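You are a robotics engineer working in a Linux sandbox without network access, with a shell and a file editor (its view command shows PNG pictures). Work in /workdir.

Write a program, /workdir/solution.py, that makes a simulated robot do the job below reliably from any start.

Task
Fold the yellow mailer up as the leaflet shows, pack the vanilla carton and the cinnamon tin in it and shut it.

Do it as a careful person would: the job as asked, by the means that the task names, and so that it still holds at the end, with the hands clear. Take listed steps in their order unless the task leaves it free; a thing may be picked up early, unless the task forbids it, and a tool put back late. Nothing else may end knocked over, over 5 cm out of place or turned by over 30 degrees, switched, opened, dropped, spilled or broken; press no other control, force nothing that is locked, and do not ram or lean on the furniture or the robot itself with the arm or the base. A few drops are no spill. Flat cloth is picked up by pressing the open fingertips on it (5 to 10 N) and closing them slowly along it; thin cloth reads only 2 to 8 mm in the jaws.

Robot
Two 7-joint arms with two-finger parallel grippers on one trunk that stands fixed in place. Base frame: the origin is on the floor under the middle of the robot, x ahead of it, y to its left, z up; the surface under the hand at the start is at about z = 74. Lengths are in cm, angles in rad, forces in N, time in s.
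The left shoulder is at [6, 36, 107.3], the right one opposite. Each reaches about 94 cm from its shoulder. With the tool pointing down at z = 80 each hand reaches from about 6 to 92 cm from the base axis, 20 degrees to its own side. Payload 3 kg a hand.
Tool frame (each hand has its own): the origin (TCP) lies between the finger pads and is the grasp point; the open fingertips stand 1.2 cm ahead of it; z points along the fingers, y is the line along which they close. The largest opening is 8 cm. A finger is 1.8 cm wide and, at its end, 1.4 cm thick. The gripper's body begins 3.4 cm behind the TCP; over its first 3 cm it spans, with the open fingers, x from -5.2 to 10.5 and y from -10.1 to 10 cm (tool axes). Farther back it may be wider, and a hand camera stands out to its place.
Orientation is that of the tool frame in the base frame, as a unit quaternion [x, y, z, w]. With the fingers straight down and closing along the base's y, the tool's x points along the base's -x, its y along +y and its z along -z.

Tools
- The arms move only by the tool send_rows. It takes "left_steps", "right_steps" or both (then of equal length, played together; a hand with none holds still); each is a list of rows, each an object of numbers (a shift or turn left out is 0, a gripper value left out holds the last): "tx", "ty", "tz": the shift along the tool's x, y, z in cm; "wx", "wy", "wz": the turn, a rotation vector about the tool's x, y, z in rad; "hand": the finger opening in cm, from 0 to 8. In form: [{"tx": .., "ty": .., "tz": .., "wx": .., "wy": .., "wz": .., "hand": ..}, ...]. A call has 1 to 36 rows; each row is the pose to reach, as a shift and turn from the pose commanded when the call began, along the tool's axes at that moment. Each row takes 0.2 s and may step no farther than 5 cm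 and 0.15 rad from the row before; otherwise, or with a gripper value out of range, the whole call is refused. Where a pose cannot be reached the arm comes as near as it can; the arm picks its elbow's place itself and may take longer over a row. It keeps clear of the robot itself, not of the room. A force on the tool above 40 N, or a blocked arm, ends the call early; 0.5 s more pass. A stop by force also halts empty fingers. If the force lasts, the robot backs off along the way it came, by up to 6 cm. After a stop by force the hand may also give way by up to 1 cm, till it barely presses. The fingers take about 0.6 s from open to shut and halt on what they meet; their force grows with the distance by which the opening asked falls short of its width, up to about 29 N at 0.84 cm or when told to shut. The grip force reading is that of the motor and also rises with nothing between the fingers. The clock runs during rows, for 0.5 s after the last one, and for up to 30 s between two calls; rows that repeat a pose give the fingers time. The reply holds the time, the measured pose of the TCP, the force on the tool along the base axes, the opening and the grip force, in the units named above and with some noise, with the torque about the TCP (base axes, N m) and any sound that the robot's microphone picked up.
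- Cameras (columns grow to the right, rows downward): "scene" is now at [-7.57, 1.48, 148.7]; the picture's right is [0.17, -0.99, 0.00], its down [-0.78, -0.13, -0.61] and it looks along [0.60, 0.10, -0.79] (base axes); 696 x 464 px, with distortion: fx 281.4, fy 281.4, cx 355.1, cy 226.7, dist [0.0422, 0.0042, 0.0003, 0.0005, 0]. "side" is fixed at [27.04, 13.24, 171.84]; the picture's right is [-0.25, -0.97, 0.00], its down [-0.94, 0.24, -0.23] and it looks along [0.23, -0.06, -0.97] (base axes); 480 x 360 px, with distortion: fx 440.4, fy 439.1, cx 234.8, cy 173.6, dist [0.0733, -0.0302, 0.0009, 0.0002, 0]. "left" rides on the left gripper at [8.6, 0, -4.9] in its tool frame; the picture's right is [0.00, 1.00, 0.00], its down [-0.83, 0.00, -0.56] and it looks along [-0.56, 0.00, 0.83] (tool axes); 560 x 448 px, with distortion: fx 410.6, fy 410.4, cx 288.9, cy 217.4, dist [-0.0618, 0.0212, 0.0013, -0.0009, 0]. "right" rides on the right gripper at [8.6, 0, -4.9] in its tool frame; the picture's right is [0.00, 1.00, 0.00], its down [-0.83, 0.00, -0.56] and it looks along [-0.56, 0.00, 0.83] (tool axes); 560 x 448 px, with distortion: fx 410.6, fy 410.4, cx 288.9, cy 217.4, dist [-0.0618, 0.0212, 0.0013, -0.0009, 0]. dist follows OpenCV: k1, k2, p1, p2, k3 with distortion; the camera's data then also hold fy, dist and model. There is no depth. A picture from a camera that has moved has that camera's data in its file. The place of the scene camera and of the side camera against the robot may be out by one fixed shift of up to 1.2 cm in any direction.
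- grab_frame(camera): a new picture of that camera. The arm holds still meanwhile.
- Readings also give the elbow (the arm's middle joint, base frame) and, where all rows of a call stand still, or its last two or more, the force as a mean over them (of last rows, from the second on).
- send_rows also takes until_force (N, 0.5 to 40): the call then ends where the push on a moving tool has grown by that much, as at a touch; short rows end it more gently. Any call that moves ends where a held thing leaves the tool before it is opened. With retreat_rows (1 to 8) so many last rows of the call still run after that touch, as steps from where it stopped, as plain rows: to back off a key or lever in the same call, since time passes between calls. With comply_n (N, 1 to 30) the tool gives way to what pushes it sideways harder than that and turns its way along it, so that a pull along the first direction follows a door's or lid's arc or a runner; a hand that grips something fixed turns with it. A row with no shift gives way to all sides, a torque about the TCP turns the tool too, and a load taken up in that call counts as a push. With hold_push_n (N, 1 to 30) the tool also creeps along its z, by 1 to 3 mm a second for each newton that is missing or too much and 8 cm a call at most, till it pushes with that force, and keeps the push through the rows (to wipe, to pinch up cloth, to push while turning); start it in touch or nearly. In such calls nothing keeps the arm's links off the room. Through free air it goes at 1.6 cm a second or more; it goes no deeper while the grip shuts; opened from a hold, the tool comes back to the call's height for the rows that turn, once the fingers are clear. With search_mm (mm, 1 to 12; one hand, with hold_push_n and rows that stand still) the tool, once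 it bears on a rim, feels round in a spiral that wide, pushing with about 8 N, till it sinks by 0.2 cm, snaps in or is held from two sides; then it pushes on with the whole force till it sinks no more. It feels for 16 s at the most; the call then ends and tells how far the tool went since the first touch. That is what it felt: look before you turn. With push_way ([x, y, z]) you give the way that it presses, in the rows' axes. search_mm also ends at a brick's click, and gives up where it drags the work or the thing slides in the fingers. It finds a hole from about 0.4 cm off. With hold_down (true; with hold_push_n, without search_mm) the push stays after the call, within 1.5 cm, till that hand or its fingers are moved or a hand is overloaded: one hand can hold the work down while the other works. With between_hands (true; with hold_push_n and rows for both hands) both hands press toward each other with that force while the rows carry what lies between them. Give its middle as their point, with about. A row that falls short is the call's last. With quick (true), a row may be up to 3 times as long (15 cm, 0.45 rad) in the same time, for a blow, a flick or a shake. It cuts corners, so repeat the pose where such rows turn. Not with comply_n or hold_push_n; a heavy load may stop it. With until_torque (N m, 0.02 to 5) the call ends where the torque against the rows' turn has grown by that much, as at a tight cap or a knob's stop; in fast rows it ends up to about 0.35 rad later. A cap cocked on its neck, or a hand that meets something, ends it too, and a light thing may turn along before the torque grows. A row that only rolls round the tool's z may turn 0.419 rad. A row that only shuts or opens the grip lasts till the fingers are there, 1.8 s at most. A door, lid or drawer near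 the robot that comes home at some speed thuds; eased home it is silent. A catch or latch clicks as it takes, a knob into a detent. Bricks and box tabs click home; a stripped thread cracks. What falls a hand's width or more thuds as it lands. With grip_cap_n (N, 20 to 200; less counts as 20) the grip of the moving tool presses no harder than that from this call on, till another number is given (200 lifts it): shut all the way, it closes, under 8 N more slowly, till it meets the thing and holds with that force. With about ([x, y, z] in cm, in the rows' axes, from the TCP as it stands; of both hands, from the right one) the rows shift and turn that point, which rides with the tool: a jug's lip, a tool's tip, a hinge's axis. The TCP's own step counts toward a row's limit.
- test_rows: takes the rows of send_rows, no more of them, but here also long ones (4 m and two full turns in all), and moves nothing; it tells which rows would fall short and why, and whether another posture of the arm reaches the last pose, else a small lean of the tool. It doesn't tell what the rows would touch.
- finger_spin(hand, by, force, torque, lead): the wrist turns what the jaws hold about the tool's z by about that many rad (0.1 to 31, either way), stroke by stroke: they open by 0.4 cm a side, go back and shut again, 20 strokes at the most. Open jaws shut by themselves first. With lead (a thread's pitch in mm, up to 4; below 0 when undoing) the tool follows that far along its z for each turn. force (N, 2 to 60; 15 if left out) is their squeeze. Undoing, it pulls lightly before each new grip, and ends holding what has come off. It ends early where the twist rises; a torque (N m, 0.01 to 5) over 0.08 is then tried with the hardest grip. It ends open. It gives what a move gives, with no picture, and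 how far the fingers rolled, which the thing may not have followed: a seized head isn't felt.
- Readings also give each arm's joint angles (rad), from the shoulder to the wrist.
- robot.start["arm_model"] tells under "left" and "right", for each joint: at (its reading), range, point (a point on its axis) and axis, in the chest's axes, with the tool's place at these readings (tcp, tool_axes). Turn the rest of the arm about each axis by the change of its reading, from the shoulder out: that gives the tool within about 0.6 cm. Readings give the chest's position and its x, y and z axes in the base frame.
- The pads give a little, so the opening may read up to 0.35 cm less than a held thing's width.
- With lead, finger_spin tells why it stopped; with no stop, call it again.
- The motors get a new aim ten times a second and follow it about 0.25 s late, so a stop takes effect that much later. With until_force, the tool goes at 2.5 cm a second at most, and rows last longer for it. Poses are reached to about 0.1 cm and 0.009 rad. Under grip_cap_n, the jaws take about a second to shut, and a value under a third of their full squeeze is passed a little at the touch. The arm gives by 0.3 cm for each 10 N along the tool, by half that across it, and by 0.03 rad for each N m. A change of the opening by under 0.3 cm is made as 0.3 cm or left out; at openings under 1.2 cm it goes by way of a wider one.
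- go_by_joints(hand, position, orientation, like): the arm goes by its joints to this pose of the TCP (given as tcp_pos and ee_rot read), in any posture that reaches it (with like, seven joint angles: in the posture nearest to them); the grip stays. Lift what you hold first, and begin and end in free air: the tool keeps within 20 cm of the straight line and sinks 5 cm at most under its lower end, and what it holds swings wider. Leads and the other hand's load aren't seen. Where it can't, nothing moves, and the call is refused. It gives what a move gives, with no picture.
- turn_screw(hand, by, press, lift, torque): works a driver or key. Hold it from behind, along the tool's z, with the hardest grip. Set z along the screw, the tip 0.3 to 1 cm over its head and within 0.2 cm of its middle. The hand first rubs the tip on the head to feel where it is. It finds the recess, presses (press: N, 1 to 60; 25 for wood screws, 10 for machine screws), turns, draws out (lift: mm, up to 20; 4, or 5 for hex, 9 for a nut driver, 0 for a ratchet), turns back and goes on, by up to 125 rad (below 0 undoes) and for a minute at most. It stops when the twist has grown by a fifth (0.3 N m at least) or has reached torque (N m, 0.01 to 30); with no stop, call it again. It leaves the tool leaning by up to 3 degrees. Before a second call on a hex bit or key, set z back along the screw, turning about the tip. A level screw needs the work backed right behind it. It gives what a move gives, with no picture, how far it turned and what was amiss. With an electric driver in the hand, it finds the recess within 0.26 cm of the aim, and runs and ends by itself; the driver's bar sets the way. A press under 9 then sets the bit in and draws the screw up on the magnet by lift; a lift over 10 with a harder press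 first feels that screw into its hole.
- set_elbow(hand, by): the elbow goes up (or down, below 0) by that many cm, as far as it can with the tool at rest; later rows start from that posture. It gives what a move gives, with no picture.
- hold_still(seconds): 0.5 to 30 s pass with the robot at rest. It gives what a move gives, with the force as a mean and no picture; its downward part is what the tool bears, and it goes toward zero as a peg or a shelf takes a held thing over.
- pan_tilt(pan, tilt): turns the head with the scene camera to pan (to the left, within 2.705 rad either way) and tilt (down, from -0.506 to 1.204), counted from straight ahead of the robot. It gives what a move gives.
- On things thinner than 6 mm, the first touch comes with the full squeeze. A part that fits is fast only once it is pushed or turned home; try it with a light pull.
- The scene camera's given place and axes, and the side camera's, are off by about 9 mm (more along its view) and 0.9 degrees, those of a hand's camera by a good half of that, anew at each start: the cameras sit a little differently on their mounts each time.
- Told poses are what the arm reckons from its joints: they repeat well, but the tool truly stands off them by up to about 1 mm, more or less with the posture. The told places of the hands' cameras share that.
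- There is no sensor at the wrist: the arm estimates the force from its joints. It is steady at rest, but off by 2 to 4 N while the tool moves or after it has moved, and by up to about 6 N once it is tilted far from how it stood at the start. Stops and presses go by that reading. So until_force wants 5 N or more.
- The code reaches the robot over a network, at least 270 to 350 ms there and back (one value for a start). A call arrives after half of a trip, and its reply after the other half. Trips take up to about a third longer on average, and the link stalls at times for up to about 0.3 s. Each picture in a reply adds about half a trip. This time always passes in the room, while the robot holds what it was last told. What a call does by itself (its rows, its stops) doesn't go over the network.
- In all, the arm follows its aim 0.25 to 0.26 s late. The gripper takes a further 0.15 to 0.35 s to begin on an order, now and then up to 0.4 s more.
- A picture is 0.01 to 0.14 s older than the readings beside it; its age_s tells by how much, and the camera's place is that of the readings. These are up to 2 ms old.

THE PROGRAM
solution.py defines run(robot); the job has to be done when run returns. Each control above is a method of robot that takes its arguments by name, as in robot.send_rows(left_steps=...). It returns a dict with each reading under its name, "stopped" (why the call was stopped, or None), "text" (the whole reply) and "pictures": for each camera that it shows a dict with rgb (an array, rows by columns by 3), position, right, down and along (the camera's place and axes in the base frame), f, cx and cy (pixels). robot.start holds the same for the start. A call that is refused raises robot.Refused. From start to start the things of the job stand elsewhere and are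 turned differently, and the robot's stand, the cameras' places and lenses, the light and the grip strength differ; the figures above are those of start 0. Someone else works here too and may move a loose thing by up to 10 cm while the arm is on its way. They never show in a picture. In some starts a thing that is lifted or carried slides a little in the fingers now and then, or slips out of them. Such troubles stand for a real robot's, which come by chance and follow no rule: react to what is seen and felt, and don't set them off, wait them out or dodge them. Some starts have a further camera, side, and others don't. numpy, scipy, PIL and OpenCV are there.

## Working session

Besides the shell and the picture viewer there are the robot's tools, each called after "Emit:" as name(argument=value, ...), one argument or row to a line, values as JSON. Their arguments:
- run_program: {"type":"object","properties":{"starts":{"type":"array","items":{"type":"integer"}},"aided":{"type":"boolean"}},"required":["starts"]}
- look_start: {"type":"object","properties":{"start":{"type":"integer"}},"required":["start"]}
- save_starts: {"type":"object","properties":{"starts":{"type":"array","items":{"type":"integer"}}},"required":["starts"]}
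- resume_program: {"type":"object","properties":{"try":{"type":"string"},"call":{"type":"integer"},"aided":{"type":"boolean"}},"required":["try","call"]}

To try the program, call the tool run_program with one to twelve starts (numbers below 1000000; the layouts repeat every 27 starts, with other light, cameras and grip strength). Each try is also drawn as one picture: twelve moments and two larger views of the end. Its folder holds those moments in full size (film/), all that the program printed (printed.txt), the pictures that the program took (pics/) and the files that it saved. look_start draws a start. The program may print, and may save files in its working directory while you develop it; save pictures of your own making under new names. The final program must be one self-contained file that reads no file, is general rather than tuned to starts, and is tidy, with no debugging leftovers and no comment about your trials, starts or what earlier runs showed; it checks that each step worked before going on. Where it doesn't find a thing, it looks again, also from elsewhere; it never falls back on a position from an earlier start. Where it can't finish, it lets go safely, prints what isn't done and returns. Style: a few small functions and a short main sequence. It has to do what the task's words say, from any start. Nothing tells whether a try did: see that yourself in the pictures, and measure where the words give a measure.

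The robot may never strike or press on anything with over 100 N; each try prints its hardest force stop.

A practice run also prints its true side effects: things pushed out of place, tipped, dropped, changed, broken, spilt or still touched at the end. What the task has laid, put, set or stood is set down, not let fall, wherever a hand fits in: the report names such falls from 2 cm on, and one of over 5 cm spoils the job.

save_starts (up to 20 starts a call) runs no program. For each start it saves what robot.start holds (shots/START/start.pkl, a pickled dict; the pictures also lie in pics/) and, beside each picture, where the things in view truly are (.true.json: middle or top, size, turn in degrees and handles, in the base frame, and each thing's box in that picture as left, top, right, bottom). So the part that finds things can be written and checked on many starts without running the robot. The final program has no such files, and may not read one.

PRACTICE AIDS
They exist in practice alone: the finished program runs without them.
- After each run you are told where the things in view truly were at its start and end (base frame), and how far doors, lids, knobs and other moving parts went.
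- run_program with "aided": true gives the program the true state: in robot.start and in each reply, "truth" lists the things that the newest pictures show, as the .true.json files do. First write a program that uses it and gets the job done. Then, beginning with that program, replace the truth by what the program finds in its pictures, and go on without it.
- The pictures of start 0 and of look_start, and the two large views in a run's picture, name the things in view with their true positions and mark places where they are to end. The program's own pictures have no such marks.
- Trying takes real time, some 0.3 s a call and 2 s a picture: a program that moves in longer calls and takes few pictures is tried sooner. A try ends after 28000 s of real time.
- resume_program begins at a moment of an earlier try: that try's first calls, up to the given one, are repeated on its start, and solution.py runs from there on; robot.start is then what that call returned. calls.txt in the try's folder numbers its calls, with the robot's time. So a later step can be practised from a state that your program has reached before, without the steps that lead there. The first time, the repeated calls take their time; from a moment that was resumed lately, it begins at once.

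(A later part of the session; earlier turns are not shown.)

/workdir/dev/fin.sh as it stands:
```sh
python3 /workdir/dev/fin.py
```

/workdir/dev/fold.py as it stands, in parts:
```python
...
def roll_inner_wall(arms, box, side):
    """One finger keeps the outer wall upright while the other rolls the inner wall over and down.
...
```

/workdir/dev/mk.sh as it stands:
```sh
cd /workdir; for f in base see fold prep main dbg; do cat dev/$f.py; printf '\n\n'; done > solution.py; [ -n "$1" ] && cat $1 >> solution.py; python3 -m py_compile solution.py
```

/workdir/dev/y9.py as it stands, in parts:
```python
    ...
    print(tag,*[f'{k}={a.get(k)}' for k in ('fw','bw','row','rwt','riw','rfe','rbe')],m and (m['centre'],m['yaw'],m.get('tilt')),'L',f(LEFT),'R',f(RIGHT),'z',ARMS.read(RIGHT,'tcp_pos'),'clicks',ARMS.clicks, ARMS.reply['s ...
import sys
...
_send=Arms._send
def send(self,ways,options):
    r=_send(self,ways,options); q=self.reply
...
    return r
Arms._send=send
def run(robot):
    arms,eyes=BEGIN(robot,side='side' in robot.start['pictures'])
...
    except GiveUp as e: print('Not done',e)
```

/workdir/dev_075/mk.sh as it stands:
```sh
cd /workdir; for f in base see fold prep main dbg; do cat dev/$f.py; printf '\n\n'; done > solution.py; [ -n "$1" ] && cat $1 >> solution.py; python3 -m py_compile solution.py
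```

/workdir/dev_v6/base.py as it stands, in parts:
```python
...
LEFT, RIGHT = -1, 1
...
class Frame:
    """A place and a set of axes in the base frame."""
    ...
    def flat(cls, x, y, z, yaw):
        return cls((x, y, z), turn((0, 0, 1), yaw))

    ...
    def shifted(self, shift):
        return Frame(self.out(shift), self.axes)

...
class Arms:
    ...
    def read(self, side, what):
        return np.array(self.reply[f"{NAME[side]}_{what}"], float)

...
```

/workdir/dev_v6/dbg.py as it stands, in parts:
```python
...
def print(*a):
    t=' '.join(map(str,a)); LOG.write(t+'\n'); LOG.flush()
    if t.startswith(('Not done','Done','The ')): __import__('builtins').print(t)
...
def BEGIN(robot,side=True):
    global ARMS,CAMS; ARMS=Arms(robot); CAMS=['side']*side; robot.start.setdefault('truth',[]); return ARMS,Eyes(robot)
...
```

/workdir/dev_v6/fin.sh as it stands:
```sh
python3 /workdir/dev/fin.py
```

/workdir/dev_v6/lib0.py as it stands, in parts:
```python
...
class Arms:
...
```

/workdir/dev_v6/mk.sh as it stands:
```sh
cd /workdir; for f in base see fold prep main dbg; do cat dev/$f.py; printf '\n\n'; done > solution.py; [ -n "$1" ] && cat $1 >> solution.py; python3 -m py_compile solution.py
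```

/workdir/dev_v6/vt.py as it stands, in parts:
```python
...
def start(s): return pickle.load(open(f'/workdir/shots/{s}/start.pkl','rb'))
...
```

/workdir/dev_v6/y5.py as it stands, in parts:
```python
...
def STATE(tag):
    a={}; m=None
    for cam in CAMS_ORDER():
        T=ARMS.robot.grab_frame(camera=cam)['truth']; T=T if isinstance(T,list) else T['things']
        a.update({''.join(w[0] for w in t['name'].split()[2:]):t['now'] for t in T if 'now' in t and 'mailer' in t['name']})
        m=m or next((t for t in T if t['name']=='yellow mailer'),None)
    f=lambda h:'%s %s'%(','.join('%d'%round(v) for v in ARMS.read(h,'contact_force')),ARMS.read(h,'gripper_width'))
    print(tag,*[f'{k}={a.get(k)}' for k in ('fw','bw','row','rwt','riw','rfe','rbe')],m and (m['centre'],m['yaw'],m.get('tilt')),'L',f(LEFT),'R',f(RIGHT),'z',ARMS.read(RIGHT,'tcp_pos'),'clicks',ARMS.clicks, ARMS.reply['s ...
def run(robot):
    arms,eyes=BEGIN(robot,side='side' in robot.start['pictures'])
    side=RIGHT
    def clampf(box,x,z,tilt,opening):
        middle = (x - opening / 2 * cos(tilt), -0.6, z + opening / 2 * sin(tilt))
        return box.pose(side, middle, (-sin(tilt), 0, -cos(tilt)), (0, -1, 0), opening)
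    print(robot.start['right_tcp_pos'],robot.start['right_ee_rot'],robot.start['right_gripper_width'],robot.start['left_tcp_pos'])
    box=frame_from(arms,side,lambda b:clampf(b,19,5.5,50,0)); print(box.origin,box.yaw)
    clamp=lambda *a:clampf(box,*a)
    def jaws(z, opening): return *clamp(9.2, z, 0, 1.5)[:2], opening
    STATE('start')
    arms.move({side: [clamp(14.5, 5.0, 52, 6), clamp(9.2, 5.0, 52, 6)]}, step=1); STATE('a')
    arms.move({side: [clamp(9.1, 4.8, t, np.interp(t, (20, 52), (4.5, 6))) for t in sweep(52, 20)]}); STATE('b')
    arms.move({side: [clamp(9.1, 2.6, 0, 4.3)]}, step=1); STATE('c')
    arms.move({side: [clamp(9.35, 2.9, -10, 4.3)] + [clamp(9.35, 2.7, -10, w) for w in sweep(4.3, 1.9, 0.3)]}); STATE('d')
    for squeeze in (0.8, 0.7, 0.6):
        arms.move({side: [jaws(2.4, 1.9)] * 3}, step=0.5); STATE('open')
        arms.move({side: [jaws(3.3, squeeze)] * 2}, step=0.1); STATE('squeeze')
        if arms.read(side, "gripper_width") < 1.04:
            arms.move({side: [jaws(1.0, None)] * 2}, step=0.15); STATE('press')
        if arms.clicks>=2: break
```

```bash
cd /workdir; cp dev/final_v6.py solution.py; for d in runs/117_*; do echo $d; grep -E "ROLL|Not done" $d/log.txt | awk '$5<2.5 || /heard|stopped|Not/' | cut -c1-130; done
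```

```text
runs/117_start13504
ROLL right 401.4 80.32 0.0 [1.9, 0.3, -1.7] 0 []
ROLL right 411.4 77.83 1.99 [2.9, 5.1, -0.1] 0 []
ROLL right 413.3 77.77 1.93 [1.0, 0.6, -1.5] 0 ['stopped in row 3 (right hand): the held thing left the tool;']
ROLL right 414.8 77.7 1.96 [-0.9, 4.2, -0.6] 0 []
ROLL right 417.6 78.34 0.98 [3.3, 5.9, -8.4] 0 []
ROLL right 419.6 77.94 0.94 [-0.4, 3.7, 0.8] 0 []
ROLL right 425.2 76.79 1.54 [-3.6, -2.5, 24.8] 2 ['heard: click, click']
ROLL left 504.9 80.22 0.0 [2.6, 0.9, 0.5] 2 []
ROLL left 514.9 77.75 2.2 [-0.6, 2.3, 0.5] 2 []
ROLL left 517.0 77.7 1.96 [-0.2, -2.0, 1.3] 2 ['stopped in row 4 (left hand): the held thing left the tool; ']
ROLL left 518.3 77.6 1.96 [1.1, -1.1, 1.1] 2 []
ROLL left 521.1 78.34 0.94 [1.6, 3.4, -4.7] 2 []
ROLL left 523.1 77.85 0.94 [2.1, 4.2, 1.9] 2 []
ROLL left 528.7 76.74 1.61 [-3.2, 1.3, 25.0] 4 ['heard: click, click']
runs/117_start27016
ROLL right 423.6 80.22 0.0 [-0.2, -2.2, -1.2] 0 []
ROLL right 434.5 77.8 2.01 [-0.3, 8.5, 1.3] 0 []
ROLL right 436.1 77.62 1.92 [-1.9, 9.2, 1.0] 0 []
ROLL right 439.0 78.35 0.99 [-0.5, 6.7, -4.3] 0 []
ROLL right 441.7 77.87 0.93 [-1.4, 4.6, 2.3] 0 []
ROLL right 447.4 76.75 1.52 [-5.0, -5.6, 27.4] 2 ['heard: click, click']
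ROLL left 528.6 80.25 0.0 [-2.5, -1.4, 2.8] 2 []
ROLL left 538.8 77.84 2.29 [0.5, 4.4, 4.0] 2 []
ROLL left 540.7 77.79 1.89 [-1.1, -0.2, 1.1] 2 ['stopped in row 4 (left hand): the held thing left the tool; ']
ROLL left 542.0 77.78 1.89 [-1.6, -0.6, 3.5] 2 []
ROLL left 544.9 78.34 1.02 [0.7, 5.3, -3.0] 2 []
ROLL left 547.0 77.89 1.02 [-0.2, 5.0, 2.1] 2 []
ROLL left 552.7 77.0 1.64 [-8.1, 9.0, 34.4] 2 []
ROLL left 555.4 77.64 1.89 [-2.3, -0.9, 0.1] 2 []
ROLL left 558.2 78.28 0.93 [0.8, 5.4, -4.9] 2 []
ROLL left 560.3 77.88 0.93 [-0.5, 4.7, 0.2] 2 []
ROLL left 566.0 76.99 1.58 [-7.8, 6.9, 34.2] 2 []
ROLL left 568.2 77.63 1.92 [-1.7, 0.0, -0.5] 2 []
ROLL left 571.2 78.34 0.93 [0.7, 4.8, -3.8] 2 []
ROLL left 573.3 77.9 0.93 [-0.6, 3.2, 1.8] 2 []
ROLL left 579.0 77.01 1.43 [-7.4, 9.8, 34.2] 2 []
ROLL left 581.5 77.59 1.89 [-1.4, -1.3, -0.6] 2 []
ROLL left 584.5 78.32 0.96 [0.1, 3.7, -4.5] 2 []
ROLL left 586.7 77.86 0.96 [0.1, 3.4, 0.9] 2 []
ROLL left 592.3 76.83 1.71 [-4.6, 6.7, 28.5] 4 ['heard: click, click']
runs/117_start27021
ROLL right 409.9 80.31 0.0 [3.1, -2.1, -2.8] 0 []
ROLL right 420.3 77.9 2.1 [3.5, 3.9, -0.6] 0 []
ROLL right 422.0 77.74 1.85 [0.3, 0.6, -1.3] 0 ['stopped in row 3 (right hand): the held thing left the tool;']
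ROLL right 423.4 77.69 1.87 [0.8, 1.5, 0.5] 0 []
ROLL right 426.2 78.38 0.95 [1.4, -3.4, -7.2] 0 []
ROLL right 428.2 77.96 0.93 [-1.0, -5.9, 1.2] 0 []
ROLL right 433.8 76.97 1.54 [-7.5, -5.4, 30.0] 0 []
ROLL right 435.8 77.6 1.94 [-0.1, -0.3, -2.0] 0 []
ROLL right 438.6 78.32 0.96 [0.4, -4.5, -8.1] 0 []
ROLL right 441.3 77.82 0.93 [0.0, -4.4, 1.4] 0 []
ROLL right 446.9 76.99 1.54 [-8.1, -5.5, 35.9] 0 []
ROLL right 448.9 77.5 1.94 [0.8, -0.7, -2.3] 0 []
ROLL right 451.8 78.28 0.93 [1.5, -0.5, -7.9] 0 []
ROLL right 453.8 77.86 0.93 [-0.7, -3.2, 0.9] 0 []
ROLL right 459.4 76.96 1.53 [-8.0, -5.9, 34.3] 0 []
ROLL right 461.4 77.57 1.93 [0.4, -2.4, -0.5] 0 []
ROLL right 464.1 78.27 0.93 [-0.6, -1.1, -8.4] 0 []
ROLL right 466.1 77.87 0.93 [-2.0, -4.0, -1.4] 0 []
ROLL right 471.7 76.76 1.53 [-8.1, -4.2, 29.1] 2 ['heard: click, click']
ROLL left 549.6 80.32 0.0 [2.1, 1.0, 0.3] 2 []
ROLL left 560.0 77.92 2.05 [1.0, -5.7, 2.5] 2 []
ROLL left 561.8 77.81 1.9 [-0.2, -2.3, 1.1] 2 ['stopped in row 3 (left hand): the held thing left the tool; ']
ROLL left 563.2 77.71 1.9 [-0.1, -2.0, 0.4] 2 []
ROLL left 566.0 78.46 0.97 [0.8, -1.5, -4.4] 4 ['heard: click, click']
ROLL left 568.0 77.95 0.96 [-0.7, -0.7, 2.1] 4 []
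```

```bash
cd /workdir; python3 - <<'EOF'
s=open('dev/y5.py').read()
s=s[:s.index('def run(robot):')]+'''import sys
OFFSET=(-0.35,0,0.05)
_send=Arms._send
def send(self,ways,options):
    r=_send(self,ways,options); q=self.reply
    if q['right_gripper_width']<2.5 and q['right_tcp_pos'][2]<79: STATE('%.0f'%q['t'])
    return r
Arms._send=send
def run(robot):
    arms,eyes=BEGIN(robot,side='side' in robot.start['pictures'])
    box=Frame.flat(50,-1.75,74.02,-89.75).shifted(OFFSET)
    try: roll_inner_wall(arms,box,RIGHT)
    except GiveUp as e: print('Not done',e)
'''
open('dev/y9.py','w').write(s)
EOF
sh dev/mk.sh dev/y9.py
```

```text
(no output)
```

Emit:
resume_program(
  try="109_start27021",
  call=162,
  aided=true,
)

```text
start 27021: the program ran to its end; ended at 418 s after 28 calls; force stops 0; side effects: gift mailer front is still touched; picture: runs/118_start27021/film.png
truly, at the start (base frame, cm): yellow mailer middle [55.2, -2.6, 74.1], turned -46.0 degrees; vanilla carton middle [51.3, 21.6, 74.8], turned -65.0 degrees; yellow mailer inside top [55.5, -2.3, 74.3], turned -46.0 degrees; cinnamon tin middle [57.6, -30.6, 74.8], turned -93.0 degrees; yellow mailer left lid wing middle [60.4, 16.0, 74.1], turned to 0.0 degrees (shut 90.0, open 0.0); shredding drum middle [52.5, -49.5, 79.5], turned -90.0 degrees; heat dial middle [65.5, 43.5, 74.8], turned -90.0 degrees; yellow mailer left back ear middle [53.6, 11.0, 74.1], turned to 0.0 degrees (shut 90.0, open 0.0); yellow mailer tuck flap middle [72.8, 14.3, 74.1], turned to -0.0 degrees (shut 90.0, open 0.0); hinge pin middle [55.7, 46.5, 74.8], turned -90.0 degrees; yellow mailer lid middle [67.1, 8.9, 74.1], turned to -0.0 degrees (shut 90.0, open 0.0); yellow mailer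 right front ear middle [56.8, -16.1, 74.1], turned to -0.0 degrees (shut 90.0, open 0.0); grater housing middle [62.5, -49.0, 79.0], turned -90.0 degrees; yellow dish middle [42.0, -49.0, 76.1], turned -90.0 degrees; yellow mailer back wall middle [61.2, 3.2, 74.1], turned to -0.0 degrees (shut 90.0, open 0.0); yellow mailer left inner wall middle [42.5, 10.7, 74.1], turned to 0.0 degrees (shut 90.0, open 0.0)
truly, at the end (base frame, cm): yellow mailer middle [50.2, -1.8, 74.2], turned -90.0 degrees; vanilla carton middle [67.3, 27.0, 74.8], turned -1.0 degrees; yellow mailer inside top [50.6, -1.8, 74.4], turned -90.0 degrees; cinnamon tin middle [67.0, -25.0, 74.8], turned 180.0 degrees; yellow mailer left front ear middle [44.7, 9.1, 77.1], turned to -1.4 degrees (shut 90.0, open 0.0); yellow mailer left outer wall middle [50.1, 10.0, 74.2], turned to 0.8 degrees (shut 90.0, open 0.0); yellow mailer front wall middle [44.9, -1.8, 77.2], turned to 90.6 degrees (shut 90.0, open 0.0); yellow mailer left back ear middle [53.4, 7.2, 77.1], turned to 78.6 degrees (shut 90.0, open 0.0); yellow mailer left wall top middle [50.1, 13.3, 74.3], turned to 0.1 degrees (shut 90.0, open 0.0); yellow mailer left inner wall middle [50.1, 16.6, 74.3], turned to 0.0 degrees (shut 90.0, open 0.0); yellow mailer back wall middle [55.8, -1.7, 77.1], turned to 87.6 degrees (shut 90.0, open 0.0); yellow mailer left lid wing middle [56.0, 8.2, 85.3], turned to 0.8 degrees (shut 90.0, open 0.0); yellow mailer lid middle [56.1, -1.7, 85.3], turned to 1.1 degrees (shut 90.0, open 0.0); yellow mailer right front ear middle [47.3, -10.3, 77.1], turned to 89.5 degrees (shut 90.0, open 0.0); yellow mailer right inner wall middle [50.3, -9.9, 77.2], turned to 87.1 degrees (shut 90.0, open 0.0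); yellow mailer right outer wall middle [50.3, -10.6, 77.2], turned to 89.5 degrees (shut 90.0, open 0.0)
truly, parts that move: yellow mailer left lid wing turns from 90 (shut) to 0 (open) degrees: 0 at the start, 0 to 0.9 on the way, 0.8 at the end; yellow mailer left back ear turns from 90 (shut) to 0 (open) degrees: 0 at the start, -0.2 to 153.6 on the way, 78.6 at the end; yellow mailer tuck flap turns from 90 (shut) to 0 (open) degrees: -0 at the start, -0 to 0.9 on the way, 0.9 at the end; yellow mailer lid turns from 90 (shut) to 0 (open) degrees: -0 at the start, -0 to 1.1 on the way, 1.1 at the end; yellow mailer right front ear turns from 90 (shut) to 0 (open) degrees: -0 at the start, -0 to 162.7 on the way, 89.5 at the end; yellow mailer back wall turns from 90 (shut) to 0 (open) degrees: -0 at the start, -0 to 137.6 on the way, 87.6 at the end; yellow mailer left inner wall turns from 90 (shut) to 0 (open) degrees: 0 at the start, 0 to 0 on the way, 0 at the end; yellow mailer right inner wall turns from 90 (shut) to 0 (open) degrees: 0 at the start, 0 to 109.6 on the way, 87.1 at the end
```

```bash
cd /workdir; cp dev/final_v6.py solution.py; cut -c1-190 runs/118_start27021/log.txt
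```

```text
  ! 384.1  ['stopped in row 3 (right hand): the held thing left the tool; the commanded pose is now the measured one']
389 fw=90.9 bw=86.7 row=90.4 rwt=79.4 riw=87.0 rfe=90.3 rbe=90.2 ([50.2, -1.7, 74.2], -89.0, 0) L -1,2,0 0.28 R 2,-3,0 2.1 z [49.53 -9.68 77.88] clicks 0 None
389 170 50.2 -1.7 74.2 y-89 t0 bw=86.7 fw=90.9 lbe=80 rbe=90 rfe=90 riw=87 row=90 rwt=79 L -1,2,0 0.28 R 2,-3,0 2.1 
  ! 391.1  ['stopped in row 4 (right hand): the held thing left the tool; the commanded pose is now the measured one']
391 fw=90.2 bw=83.4 row=89.4 rwt=81.9 riw=84.6 rfe=89.5 rbe=89.4 ([50.2, -1.7, 74.2], -90.0, 1) L -1,0,1 0.28 R 2,-2,0 1.88 z [49.46 -9.85 77.78] clicks 0 stopped in row 4 (right hand): the 
393 fw=90.2 bw=83.1 row=88.9 rwt=83.1 riw=83.4 rfe=89.4 rbe=89.3 ([50.2, -1.7, 74.2], -90.0, 1) L -1,0,1 0.28 R 0,-2,2 1.87 z [49.46 -9.86 77.77] clicks 0 None
396 fw=90.1 bw=82.2 row=90.1 rwt=70.5 riw=109.6 rfe=89.6 rbe=89.6 ([50.2, -1.7, 74.5], -90.0, 2) L -2,3,4 0.28 R 1,-8,-7 0.95 z [ 49.45 -10.13  78.31] clicks 0 None
396 squeezed 50.2 -1.7 74.5 y-90 t2 bw=82.2 fw=90.1 riw=110 rwt=70 L -2,3,4 0.28 R 1,-8,-7 0.95 
401 fw=89.9 bw=82.8 row=90.3 rwt=78.7 riw=101.7 rfe=89.8 rbe=89.9 ([50.3, -1.5, 74.2], -90.0, 0) L 0,3,0 0.28 R 1,-9,16 0.95 z [ 49.53 -10.06  76.9 ] clicks 0 None
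401 pressed 50.3 -1.5 74.2 y-90 t0 bw=82.9 riw=101 rwt=79 L 0,3,0 0.28 R 1,-9,16 0.95 
  ~ 404.9 heard: click, click
405 fw=90.0 bw=83.8 row=90.5 rwt=88.6 riw=91.6 rfe=90.2 rbe=90.3 ([50.3, -1.5, 74.1], -90.0, 0) L 0,2,1 0.28 R -4,-11,26 1.55 z [49.57 -9.91 76.78] clicks 2 None
405 palm 50.3 -1.5 74.1 y-90 t0 bw=83.9 riw=91 rwt=89 L 0,2,1 0.28 R -4,-11,26 1.55 
410 seated 50.2 -1.8 74.2 y-90 t0 bw=87.6 fw=90.8 riw=87 rwt=93 L 1,-3,0 0.28 R -2,-3,13 3.05 
417 out err 0.40 0.20 yaw -0.2  L -1,-1,0 0.28 R 2,-1,-2 3.05 
```

```bash
cd /workdir; sh dev/fin.sh; cmp solution.py dev/final_v7.py && echo same; ls runs | grep -E "start(27015|27018|27025|405)"
```

```text
unused run
1406 lines
same
```

Emit:
run_program(
  starts=[27015,27018,27025,40521,40516,40500,40503,40508,40511,40513,40519,40523],
)

```text
start 27015: the program ran to its end; ended at 781 s after 314 calls; force stops 0; side effects: none; picture: runs/119_start27015/film.png
truly, at the start (base frame, cm): yellow mailer middle [57.5, -4.8, 74.1], turned -16.0 degrees; vanilla carton middle [44.7, 21.8, 74.8], turned -180.0 degrees; yellow mailer inside top [57.6, -4.4, 74.3], turned -16.0 degrees; cinnamon tin middle [63.3, -25.4, 74.8], turned -137.0 degrees; yellow mailer right front ear middle [65.7, -15.6, 74.1], turned to -0.0 degrees (shut 90.0, open 0.0); yellow mailer front wall middle [55.2, -12.8, 74.1], turned to 0.0 degrees (shut 90.0, open 0.0); yellow mailer tuck flap middle [64.1, 18.7, 74.1], turned to -0.0 degrees (shut 90.0, open 0.0); shredding drum middle [52.5, -54.5, 79.5], turned -90.0 degrees; grater housing middle [62.5, -54.0, 79.0], turned -90.0 degrees; yellow mailer left lid wing middle [52.5, 13.9, 74.1], turned to 0.0 degrees (shut 90.0, open 0.0); yellow mailer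 lid middle [62.0, 11.1, 74.1], turned to -0.0 degrees (shut 90.0, open 0.0); heat dial middle [65.5, 38.5, 74.8], turned -90.0 degrees; hinge pin middle [55.7, 41.5, 74.8], turned -90.0 degrees; yellow mailer left front ear middle [44.8, -9.8, 74.1], turned to -0.0 degrees (shut 90.0, open 0.0); yellow mailer right outer wall middle [68.8, -8.0, 74.1], turned to -0.0 degrees (shut 90.0, open 0.0); yellow mailer right wall top middle [72.0, -8.9, 74.1], turned to 0.0 degrees (shut 90.0, open 0.0)
truly, at the end (base frame, cm): yellow mailer middle [49.7, -1.9, 74.1], turned -89.0 degrees; vanilla carton middle [50.2, 1.2, 75.1], turned -179.0 degrees; yellow mailer inside top [50.1, -1.8, 74.3], turned -89.0 degrees; cinnamon tin middle [49.7, -5.1, 75.1], turned -179.0 degrees; heat dial middle [65.5, 38.5, 74.8], turned -90.0 degrees; hinge pin middle [55.7, 41.5, 74.8], turned -90.0 degrees; grater housing middle [62.5, -54.0, 79.0], turned -90.0 degrees; shredding drum middle [52.5, -54.5, 79.5], turned -90.0 degrees; drip tray middle [56.7, 51.0, 75.0], turned -90.0 degrees; overflow ring middle [72.0, 48.5, 74.5], turned -90.0 degrees; yellow dish middle [42.0, -54.0, 76.1], turned -90.0 degrees; yellow mailer right wall top middle [49.8, -10.4, 80.0], turned to 93.9 degrees (shut 90.0, open 0.0); grater column middle [43.5, -66.0, 77.7], turned -90.0 degrees; yellow mailer right back ear middle [52.8, -10.3, 76.9], turned to 89.5 degrees (shut 90.0, open 0.0); yellow mailer right outer wall middle [49.8, -10.7, 77.1], turned to 89.6 degrees (shut 90.0, open 0.0); yellow mailer right inner wall middle [49.8, -10.0, 77.1], turned to 85.4 degrees (shut 90.0, open 0.0)
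truly, parts that move: yellow mailer right front ear turns from 90 (shut) to 0 (open) degrees: -0 at the start, -0 to 164.3 on the way, 89.5 at the end; yellow mailer front wall turns from 90 (shut) to 0 (open) degrees: 0 at the start, -12.3 to 91.4 on the way, 89.3 at the end; yellow mailer tuck flap turns from 90 (shut) to 0 (open) degrees: -0 at the start, -0 to 114.9 on the way, 88.1 at the end; yellow mailer left lid wing turns from 90 (shut) to 0 (open) degrees: 0 at the start, 0 to 172 on the way, 95.1 at the end; yellow mailer lid turns from 90 (shut) to 0 (open) degrees: -0 at the start, -0.1 to 91.4 on the way, 91.4 at the end; yellow mailer left front ear turns from 90 (shut) to 0 (open) degrees: -0 at the start, -1.1 to 165.1 on the way, 89.5 at the end; yellow mailer right outer wall turns from 90 (shut) to 0 (open) degrees: -0 at the start, -2.5 to 90.4 on the way, 89.6 at the end; yellow mailer right wall top turns from 90 (shut) to 0 (open) degrees: 0 at the start, 0 to 98.1 on the way, 93.9 at the end
Done: the mailer is folded, packed and shut.

start 27018: the program ran to its end; ended at 769 s after 309 calls; force stops 0; side effects: none; picture: runs/119_start27018/film.png
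truly, at the start (base frame, cm): yellow mailer middle [57.5, -2.0, 74.1], turned -22.0 degrees; vanilla carton middle [55.1, 36.5, 74.8], turned 16.0 degrees; yellow mailer inside top [57.6, -1.6, 74.3], turned -22.0 degrees; cinnamon tin middle [43.2, -21.1, 74.8], turned 167.0 degrees; yellow mailer left lid wing middle [54.5, 17.1, 74.1], turned to 0.0 degrees (shut 90.0, open 0.0); yellow mailer right front ear middle [64.5, -13.7, 74.1], turned to -0.0 degrees (shut 90.0, open 0.0); yellow mailer left back ear middle [50.4, 9.6, 74.1], turned to 0.0 degrees (shut 90.0, open 0.0); grater housing middle [62.5, -44.0, 79.0], turned -90.0 degrees; yellow mailer front wall middle [54.4, -9.7, 74.1], turned to 0.0 degrees (shut 90.0, open 0.0); shredding drum middle [52.5, -44.5, 79.5], turned -90.0 degrees; yellow mailer tuck flap middle [66.5, 20.6, 74.1], turned to -0.0 degrees (shut 90.0, open 0.0); yellow mailer lid middle [63.6, 13.3, 74.1], turned to -0.0 degrees (shut 90.0, open 0.0); yellow mailer left inner wall middle [40.5, 4.8, 74.1], turned to 0.0 degrees (shut 90.0, open 0.0); yellow mailer right outer wall middle [68.4, -6.4, 74.1], turned to -0.0 degrees (shut 90.0, open 0.0); yellow mailer right wall top middle [71.5, -7.6, 74.1], turned to 0.0 degrees (shut 90.0, open 0.0); yellow mailer left wall top middle [43.5, 3.6, 74.1], turned to 0.0 degrees (shut 90.0, open 0.0)
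truly, at the end (base frame, cm): yellow mailer middle [49.7, -0.4, 74.1], turned -87.0 degrees; vanilla carton middle [50.0, 2.7, 75.1], turned 5.0 degrees; yellow mailer inside top [50.1, -0.4, 74.3], turned -87.0 degrees; cinnamon tin middle [50.1, -3.6, 75.1], turned -177.0 degrees; grater housing middle [62.5, -44.0, 79.0], turned -90.0 degrees; shredding drum middle [52.5, -44.5, 79.5], turned -90.0 degrees; heat dial middle [65.5, 48.5, 74.8], turned -90.0 degrees; hinge pin middle [55.7, 51.5, 74.8], turned -90.0 degrees; yellow dish middle [42.0, -44.0, 76.1], turned -90.0 degrees; grater column middle [43.5, -56.0, 77.7], turned -90.0 degrees; drip tray middle [56.7, 61.0, 75.0], turned -90.0 degrees; overflow ring middle [72.0, 58.5, 74.5], turned -90.0 degrees; grater base middle [58.5, -63.0, 76.0], turned -90.0 degrees; leaflet middle [82.4, -63.0, 87.3], turned -90.0 degrees; cheddar chunk middle [43.5, -65.0, 76.1], turned -90.0 degrees; yellow mailer right wall top middle [50.1, -9.0, 80.0], turned to 93.8 degrees (shut 90.0, open 0.0)
truly, parts that move: yellow mailer left lid wing turns from 90 (shut) to 0 (open) degrees: 0 at the start, 0 to 172 on the way, 101.7 at the end; yellow mailer right front ear turns from 90 (shut) to 0 (open) degrees: -0 at the start, -0 to 163.9 on the way, 89.5 at the end; yellow mailer left back ear turns from 90 (shut) to 0 (open) degrees: 0 at the start, -0.9 to 156.1 on the way, 89.5 at the end; yellow mailer front wall turns from 90 (shut) to 0 (open) degrees: 0 at the start, -15.5 to 91.2 on the way, 89.3 at the end; yellow mailer tuck flap turns from 90 (shut) to 0 (open) degrees: -0 at the start, -0 to 115.7 on the way, 88.2 at the end; yellow mailer lid turns from 90 (shut) to 0 (open) degrees: -0 at the start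, -1.4 to 91.4 on the way, 91.4 at the end; yellow mailer left inner wall turns from 90 (shut) to 0 (open) degrees: 0 at the start, 0 to 108.6 on the way, 87.4 at the end; yellow mailer right outer wall turns from 90 (shut) to 0 (open) degrees: -0 at the start, -1.9 to 90.4 on the way, 89.6 at the end
Done: the mailer is folded, packed and shut.

start 27025: the program ran to its end; ended at 720 s after 298 calls; force stops 0; side effects: none; picture: runs/119_start27025/film.png
truly, at the start (base frame, cm): yellow mailer middle [56.9, 5.0, 74.1], turned -160.0 degrees; vanilla carton middle [51.6, 22.9, 74.8], turned 15.0 degrees; yellow mailer inside top [57.0, 4.6, 74.3], turned -160.0 degrees; cinnamon tin middle [45.7, -19.2, 74.8], turned -169.0 degrees; yellow mailer right lid wing middle [53.4, -14.0, 74.1], turned to 0.0 degrees (shut 90.0, open 0.0); yellow mailer tuck flap middle [65.3, -17.9, 74.1], turned to -0.0 degrees (shut 90.0, open 0.0); yellow mailer lid middle [62.6, -10.6, 74.1], turned to -0.0 degrees (shut 90.0, open 0.0); yellow mailer right back ear middle [49.5, -6.5, 74.1], turned to 0.0 degrees (shut 90.0, open 0.0); yellow mailer back wall middle [59.8, -2.9, 74.1], turned to -0.0 degrees (shut 90.0, open 0.0); yellow mailer right outer wall middle [45.8, 0.9, 74.1], turned to -0.0 degrees (shut 90.0, open 0.0); yellow mailer right wall top middle [42.7, -0.2, 74.1], turned to -0.0 degrees (shut 90.0, open 0.0); yellow mailer left lid wing middle [71.9, -7.2, 74.1], turned to 0.0 degrees (shut 90.0, open 0.0); yellow mailer right inner wall middle [39.7, -1.4, 74.1], turned to -0.0 degrees (shut 90.0, open 0.0); hinge pin middle [60.7, 46.5, 74.8], turned -90.0 degrees; yellow mailer front wall middle [54.0, 12.8, 74.1], turned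 to 0.0 degrees (shut 90.0, open 0.0); shredding drum middle [57.5, -49.5, 79.5], turned -90.0 degrees
truly, at the end (base frame, cm): yellow mailer middle [49.7, -1.9, 74.1], turned -89.0 degrees; vanilla carton middle [50.6, 1.1, 75.1], turned 1.0 degrees; yellow mailer inside top [50.1, -1.9, 74.3], turned -89.0 degrees; cinnamon tin middle [50.2, -5.3, 75.1], turned -178.0 degrees; shredding drum middle [57.5, -49.5, 79.5], turned -90.0 degrees; grater housing middle [67.5, -49.0, 79.0], turned -90.0 degrees; hinge pin middle [60.7, 46.5, 74.8], turned -90.0 degrees; heat dial middle [70.5, 43.5, 74.8], turned -90.0 degrees; yellow dish middle [47.0, -49.0, 76.1], turned -90.0 degrees; drip tray middle [61.7, 56.0, 75.0], turned -90.0 degrees; grater column middle [48.5, -61.0, 77.7], turned -90.0 degrees; overflow ring middle [77.0, 53.5, 74.5], turned -90.0 degrees; yellow mailer right wall top middle [49.9, -10.4, 80.0], turned to 93.8 degrees (shut 90.0, open 0.0); grater base middle [63.5, -68.0, 76.0], turned -90.0 degrees; yellow mailer right back ear middle [52.9, -10.3, 76.9], turned to 89.5 degrees (shut 90.0, open 0.0); yellow mailer right outer wall middle [49.9, -10.7, 77.1], turned to 89.5 degrees (shut 90.0, open 0.0)
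truly, parts that move: yellow mailer right lid wing turns from 90 (shut) to 0 (open) degrees: 0 at the start, -2.4 to 172 on the way, 95.2 at the end; yellow mailer tuck flap turns from 90 (shut) to 0 (open) degrees: -0 at the start, -0 to 129.2 on the way, 88.1 at the end; yellow mailer lid turns from 90 (shut) to 0 (open) degrees: -0 at the start, -1.4 to 91.5 on the way, 91.5 at the end; yellow mailer right back ear turns from 90 (shut) to 0 (open) degrees: 0 at the start, 0 to 148.9 on the way, 89.5 at the end; yellow mailer back wall turns from 90 (shut) to 0 (open) degrees: -0 at the start, -0 to 137.9 on the way, 91 at the end; yellow mailer right outer wall turns from 90 (shut) to 0 (open) degrees: -0 at the start, -2.7 to 90.4 on the way, 89.5 at the end; yellow mailer right wall top turns from 90 (shut) to 0 (open) degrees: -0 at the start, -0 to 98.8 on the way, 93.8 at the end; yellow mailer left lid wing turns from 90 (shut) to 0 (open) degrees: 0 at the start, 0 to 172 on the way, 94.1 at the end
Done: the mailer is folded, packed and shut.

start 40521: the program ran to its end; ended at 747 s after 305 calls; force stops 0; side effects: none; picture: runs/119_start40521/film.png
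truly, at the start (base frame, cm): yellow mailer middle [55.2, -2.6, 74.1], turned -46.0 degrees; vanilla carton middle [51.3, 21.6, 74.8], turned -65.0 degrees; yellow mailer inside top [55.5, -2.3, 74.3], turned -46.0 degrees; cinnamon tin middle [57.6, -30.6, 74.8], turned -93.0 degrees; yellow mailer left lid wing middle [60.4, 16.0, 74.1], turned to 0.0 degrees (shut 90.0, open 0.0); shredding drum middle [52.5, -49.5, 79.5], turned -90.0 degrees; yellow mailer left back ear middle [53.6, 10.9, 74.1], turned to 0.0 degrees (shut 90.0, open 0.0); yellow mailer right front ear middle [56.8, -16.1, 74.1], turned to -0.0 degrees (shut 90.0, open 0.0); heat dial middle [65.5, 43.5, 74.8], turned -90.0 degrees; grater housing middle [62.5, -49.0, 79.0], turned -90.0 degrees; yellow dish middle [42.0, -49.0, 76.1], turned -90.0 degrees; hinge pin middle [55.7, 46.5, 74.8], turned -90.0 degrees; yellow mailer tuck flap middle [72.8, 14.3, 74.1], turned to -0.0 degrees (shut 90.0, open 0.0); yellow mailer lid middle [67.2, 8.9, 74.1], turned to -0.0 degrees (shut 90.0, open 0.0); yellow mailer left inner wall middle [42.5, 10.7, 74.1], turned to 0.0 degrees (shut 90.0, open 0.0); yellow mailer left wall top middle [44.8, 8.3, 74.1], turned to 0.0 degrees (shut 90.0, open 0.0)
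truly, at the end (base frame, cm): yellow mailer middle [50.0, -2.2, 74.1], turned -90.0 degrees; vanilla carton middle [50.9, 1.0, 75.1], turned -1.0 degrees; yellow mailer inside top [50.4, -2.2, 74.3], turned -90.0 degrees; cinnamon tin middle [50.3, -5.3, 75.1], turned -180.0 degrees; grater housing middle [62.5, -49.0, 79.0], turned -90.0 degrees; shredding drum middle [52.5, -49.5, 79.5], turned -90.0 degrees; heat dial middle [65.5, 43.5, 74.8], turned -90.0 degrees; hinge pin middle [55.7, 46.5, 74.8], turned -90.0 degrees; drip tray middle [56.7, 56.0, 75.0], turned -90.0 degrees; overflow ring middle [72.0, 53.5, 74.5], turned -90.0 degrees; yellow dish middle [42.0, -49.0, 76.1], turned -90.0 degrees; grater column middle [43.5, -61.0, 77.7], turned -90.0 degrees; yellow mailer right wall top middle [50.1, -10.7, 80.0], turned to 93.7 degrees (shut 90.0, open 0.0); grater base middle [58.5, -68.0, 76.0], turned -90.0 degrees; yellow mailer right back ear middle [53.1, -10.7, 76.9], turned to 89.5 degrees (shut 90.0, open 0.0); yellow mailer right outer wall middle [50.1, -11.0, 77.1], turned to 89.6 degrees (shut 90.0, open 0.0)
truly, parts that move: yellow mailer left lid wing turns from 90 (shut) to 0 (open) degrees: 0 at the start, 0 to 172 on the way, 101.5 at the end; yellow mailer left back ear turns from 90 (shut) to 0 (open) degrees: 0 at the start, -0.6 to 157.7 on the way, 89.5 at the end; yellow mailer right front ear turns from 90 (shut) to 0 (open) degrees: -0 at the start, -0 to 163.3 on the way, 89.5 at the end; yellow mailer tuck flap turns from 90 (shut) to 0 (open) degrees: -0 at the start, -0 to 114.9 on the way, 88 at the end; yellow mailer lid turns from 90 (shut) to 0 (open) degrees: -0 at the start, -1.4 to 91.5 on the way, 91.5 at the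 end; yellow mailer left inner wall turns from 90 (shut) to 0 (open) degrees: 0 at the start, 0 to 108.5 on the way, 87.4 at the end; yellow mailer left wall top turns from 90 (shut) to 0 (open) degrees: 0 at the start, 0 to 99.3 on the way, 91.9 at the end; yellow mailer right inner wall turns from 90 (shut) to 0 (open) degrees: 0 at the start, 0 to 111.2 on the way, 85.6 at the end
Done: the mailer is folded, packed and shut.

start 40516: the program ran to its end; ended at 789 s after 327 calls; force stops 0; side effects: none; picture: runs/119_start40516/film.png
truly, at the start (base frame, cm): yellow mailer middle [50.0, -2.5, 74.1], turned 23.0 degrees; vanilla carton middle [64.5, 25.5, 74.8], turned 53.0 degrees; yellow mailer inside top [49.8, -2.1, 74.3], turned 23.0 degrees; cinnamon tin middle [60.5, -23.5, 74.8], turned -45.0 degrees; yellow mailer right lid wing middle [52.5, 16.7, 74.1], turned to 0.0 degrees (shut 90.0, open 0.0); yellow mailer right back ear middle [56.7, 9.4, 74.1], turned to 0.0 degrees (shut 90.0, open 0.0); grater housing middle [62.5, -49.0, 79.0], turned -90.0 degrees; shredding drum middle [52.5, -49.5, 79.5], turned -90.0 degrees; yellow mailer right inner wall middle [66.8, 4.7, 74.1], turned to 0.0 degrees (shut 90.0, open 0.0); yellow mailer right wall top middle [63.8, 3.5, 74.1], turned to 0.0 degrees (shut 90.0, open 0.0); yellow mailer front wall middle [53.2, -10.1, 74.1], turned to 0.0 degrees (shut 90.0, open 0.0); yellow mailer right outer wall middle [60.8, 2.2, 74.1], turned to -0.0 degrees (shut 90.0, open 0.0); heat dial middle [65.5, 43.5, 74.8], turned -90.0 degrees; yellow mailer left front ear middle [43.2, -14.3, 74.1], turned to -0.0 degrees (shut 90.0, open 0.0); yellow mailer right front ear middle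 [63.2, -5.8, 74.1], turned to -0.0 degrees (shut 90.0, open 0.0); yellow mailer lid middle [43.5, 12.8, 74.1], turned to -0.0 degrees (shut 90.0, open 0.0)
truly, at the end (base frame, cm): yellow mailer middle [49.7, -2.1, 74.1], turned -90.0 degrees; vanilla carton middle [50.2, 1.0, 75.1], turned 0.0 degrees; yellow mailer inside top [50.1, -2.1, 74.3], turned -90.0 degrees; cinnamon tin middle [50.0, -5.3, 75.1], turned 0.0 degrees; grater housing middle [62.5, -49.0, 79.0], turned -90.0 degrees; shredding drum middle [52.5, -49.5, 79.5], turned -90.0 degrees; heat dial middle [65.5, 43.5, 74.8], turned -90.0 degrees; hinge pin middle [55.7, 46.5, 74.8], turned -90.0 degrees; drip tray middle [56.7, 56.0, 75.0], turned -90.0 degrees; overflow ring middle [72.0, 53.5, 74.5], turned -90.0 degrees; yellow dish middle [42.0, -49.0, 76.1], turned -90.0 degrees; grater column middle [43.5, -61.0, 77.7], turned -90.0 degrees; yellow mailer right wall top middle [49.8, -10.6, 80.0], turned to 93.8 degrees (shut 90.0, open 0.0); grater base middle [58.5, -68.0, 76.0], turned -90.0 degrees; yellow mailer right back ear middle [52.8, -10.6, 76.9], turned to 89.5 degrees (shut 90.0, open 0.0); yellow mailer right outer wall middle [49.8, -10.9, 77.1], turned to 89.6 degrees (shut 90.0, open 0.0)
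truly, parts that move: yellow mailer right lid wing turns from 90 (shut) to 0 (open) degrees: 0 at the start, 0 to 172 on the way, 94.3 at the end; yellow mailer right back ear turns from 90 (shut) to 0 (open) degrees: 0 at the start, 0 to 155.6 on the way, 89.5 at the end; yellow mailer right inner wall turns from 90 (shut) to 0 (open) degrees: 0 at the start, 0 to 109.7 on the way, 85.5 at the end; yellow mailer right wall top turns from 90 (shut) to 0 (open) degrees: 0 at the start, 0 to 99.1 on the way, 93.8 at the end; yellow mailer front wall turns from 90 (shut) to 0 (open) degrees: 0 at the start, -14.8 to 91.3 on the way, 89.2 at the end; yellow mailer right outer wall turns from 90 (shut) to 0 (open) degrees: -0 at the start, -2.4 to 90.4 on the way, 89.6 at the end; yellow mailer left front ear turns from 90 (shut) to 0 (open) degrees: -0 at the start, -0.1 to 162.7 on the way, 89.5 at the end; yellow mailer right front ear turns from 90 (shut) to 0 (open) degrees: -0 at the start, -0 to 165.4 on the way, 89.5 at the end
Done: the mailer is folded, packed and shut.

start 40500: the program ran to its end; ended at 824 s after 318 calls; force stops 0; side effects: none; picture: runs/119_start40500/film.png
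truly, at the start (base frame, cm): yellow mailer middle [48.8, 6.6, 74.1], turned -48.0 degrees; vanilla carton middle [51.8, 36.3, 74.8], turned 83.0 degrees; yellow mailer inside top [49.1, 6.9, 74.3], turned -48.0 degrees; cinnamon tin middle [51.8, -21.0, 74.8], turned 1.0 degrees; yellow mailer left lid wing middle [54.5, 25.1, 74.1], turned to 0.0 degrees (shut 90.0, open 0.0); yellow mailer right inner wall middle [61.0, -7.0, 74.1], turned to 0.0 degrees (shut 90.0, open 0.0); yellow mailer tuck flap middle [66.9, 22.9, 74.1], turned to -0.0 degrees (shut 90.0, open 0.0); yellow mailer right wall top middle [58.9, -4.6, 74.1], turned to 0.0 degrees (shut 90.0, open 0.0); yellow mailer lid middle [61.1, 17.7, 74.1], turned to -0.0 degrees (shut 90.0, open 0.0); yellow mailer left back ear middle [47.6, 20.2, 74.1], turned to 0.0 degrees (shut 90.0, open 0.0); yellow mailer right outer wall middle [56.7, -2.1, 74.1], turned to -0.0 degrees (shut 90.0, open 0.0); leaflet middle [84.6, 21.3, 87.3], turned -97.0 degrees; grater housing middle [57.5, -34.0, 79.0], turned -90.0 degrees; yellow mailer right back ear middle [62.1, 4.1, 74.1], turned to 0.0 degrees (shut 90.0, open 0.0); yellow mailer right front ear middle [49.9, -6.9, 74.1], turned to -0.0 degrees (shut 90.0, open 0.0); heat dial middle [60.5, 58.5, 74.8], turned -90.0 degrees
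truly, at the end (base frame, cm): yellow mailer middle [46.9, 9.1, 74.2], turned -85.0 degrees; vanilla carton middle [47.0, 12.4, 75.2], turned -175.0 degrees; yellow mailer inside top [47.3, 9.1, 74.3], turned -85.0 degrees; cinnamon tin middle [47.2, 6.1, 75.2], turned -174.0 degrees; grater housing middle [57.5, -34.0, 79.0], turned -90.0 degrees; shredding drum middle [47.5, -34.5, 79.5], turned -90.0 degrees; leaflet middle [77.4, -53.0, 87.3], turned -90.0 degrees; grater base middle [53.5, -53.0, 76.0], turned -90.0 degrees; heat dial middle [60.5, 58.5, 74.8], turned -90.0 degrees; grater column middle [38.5, -46.0, 77.7], turned -90.0 degrees; yellow mailer left wall top middle [46.1, 17.5, 80.0], turned to 91.8 degrees (shut 90.0, open 0.0); yellow mailer left back ear middle [49.1, 17.8, 76.9], turned to 89.5 degrees (shut 90.0, open 0.0); yellow dish middle [37.0, -34.0, 76.1], turned -90.0 degrees; yellow mailer left outer wall middle [46.1, 17.9, 77.1], turned to 89.5 degrees (shut 90.0, open 0.0); hinge pin middle [50.7, 61.5, 74.8], turned -90.0 degrees; yellow mailer left inner wall middle [46.2, 17.2, 77.1], turned to 87.5 degrees (shut 90.0, open 0.0)
truly, parts that move: yellow mailer left lid wing turns from 90 (shut) to 0 (open) degrees: 0 at the start, 0 to 172 on the way, 101.5 at the end; yellow mailer right inner wall turns from 90 (shut) to 0 (open) degrees: 0 at the start, 0 to 110.4 on the way, 85.4 at the end; yellow mailer tuck flap turns from 90 (shut) to 0 (open) degrees: -0 at the start, -0 to 113.7 on the way, 88.3 at the end; yellow mailer right wall top turns from 90 (shut) to 0 (open) degrees: 0 at the start, 0 to 98.9 on the way, 94.9 at the end; yellow mailer lid turns from 90 (shut) to 0 (open) degrees: -0 at the start, -1.4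 to 91.3 on the way, 91.3 at the end; yellow mailer left back ear turns from 90 (shut) to 0 (open) degrees: 0 at the start, -0.6 to 156.4 on the way, 89.5 at the end; yellow mailer right outer wall turns from 90 (shut) to 0 (open) degrees: -0 at the start, -2.7 to 90.5 on the way, 89.6 at the end; yellow mailer right back ear turns from 90 (shut) to 0 (open) degrees: 0 at the start, 0 to 156.8 on the way, 89.5 at the end
Done: the mailer is folded, packed and shut.

start 40503: the program ran to its end; ended at 762 s after 314 calls; force stops 0; side effects: none; picture: runs/119_start40503/film.png
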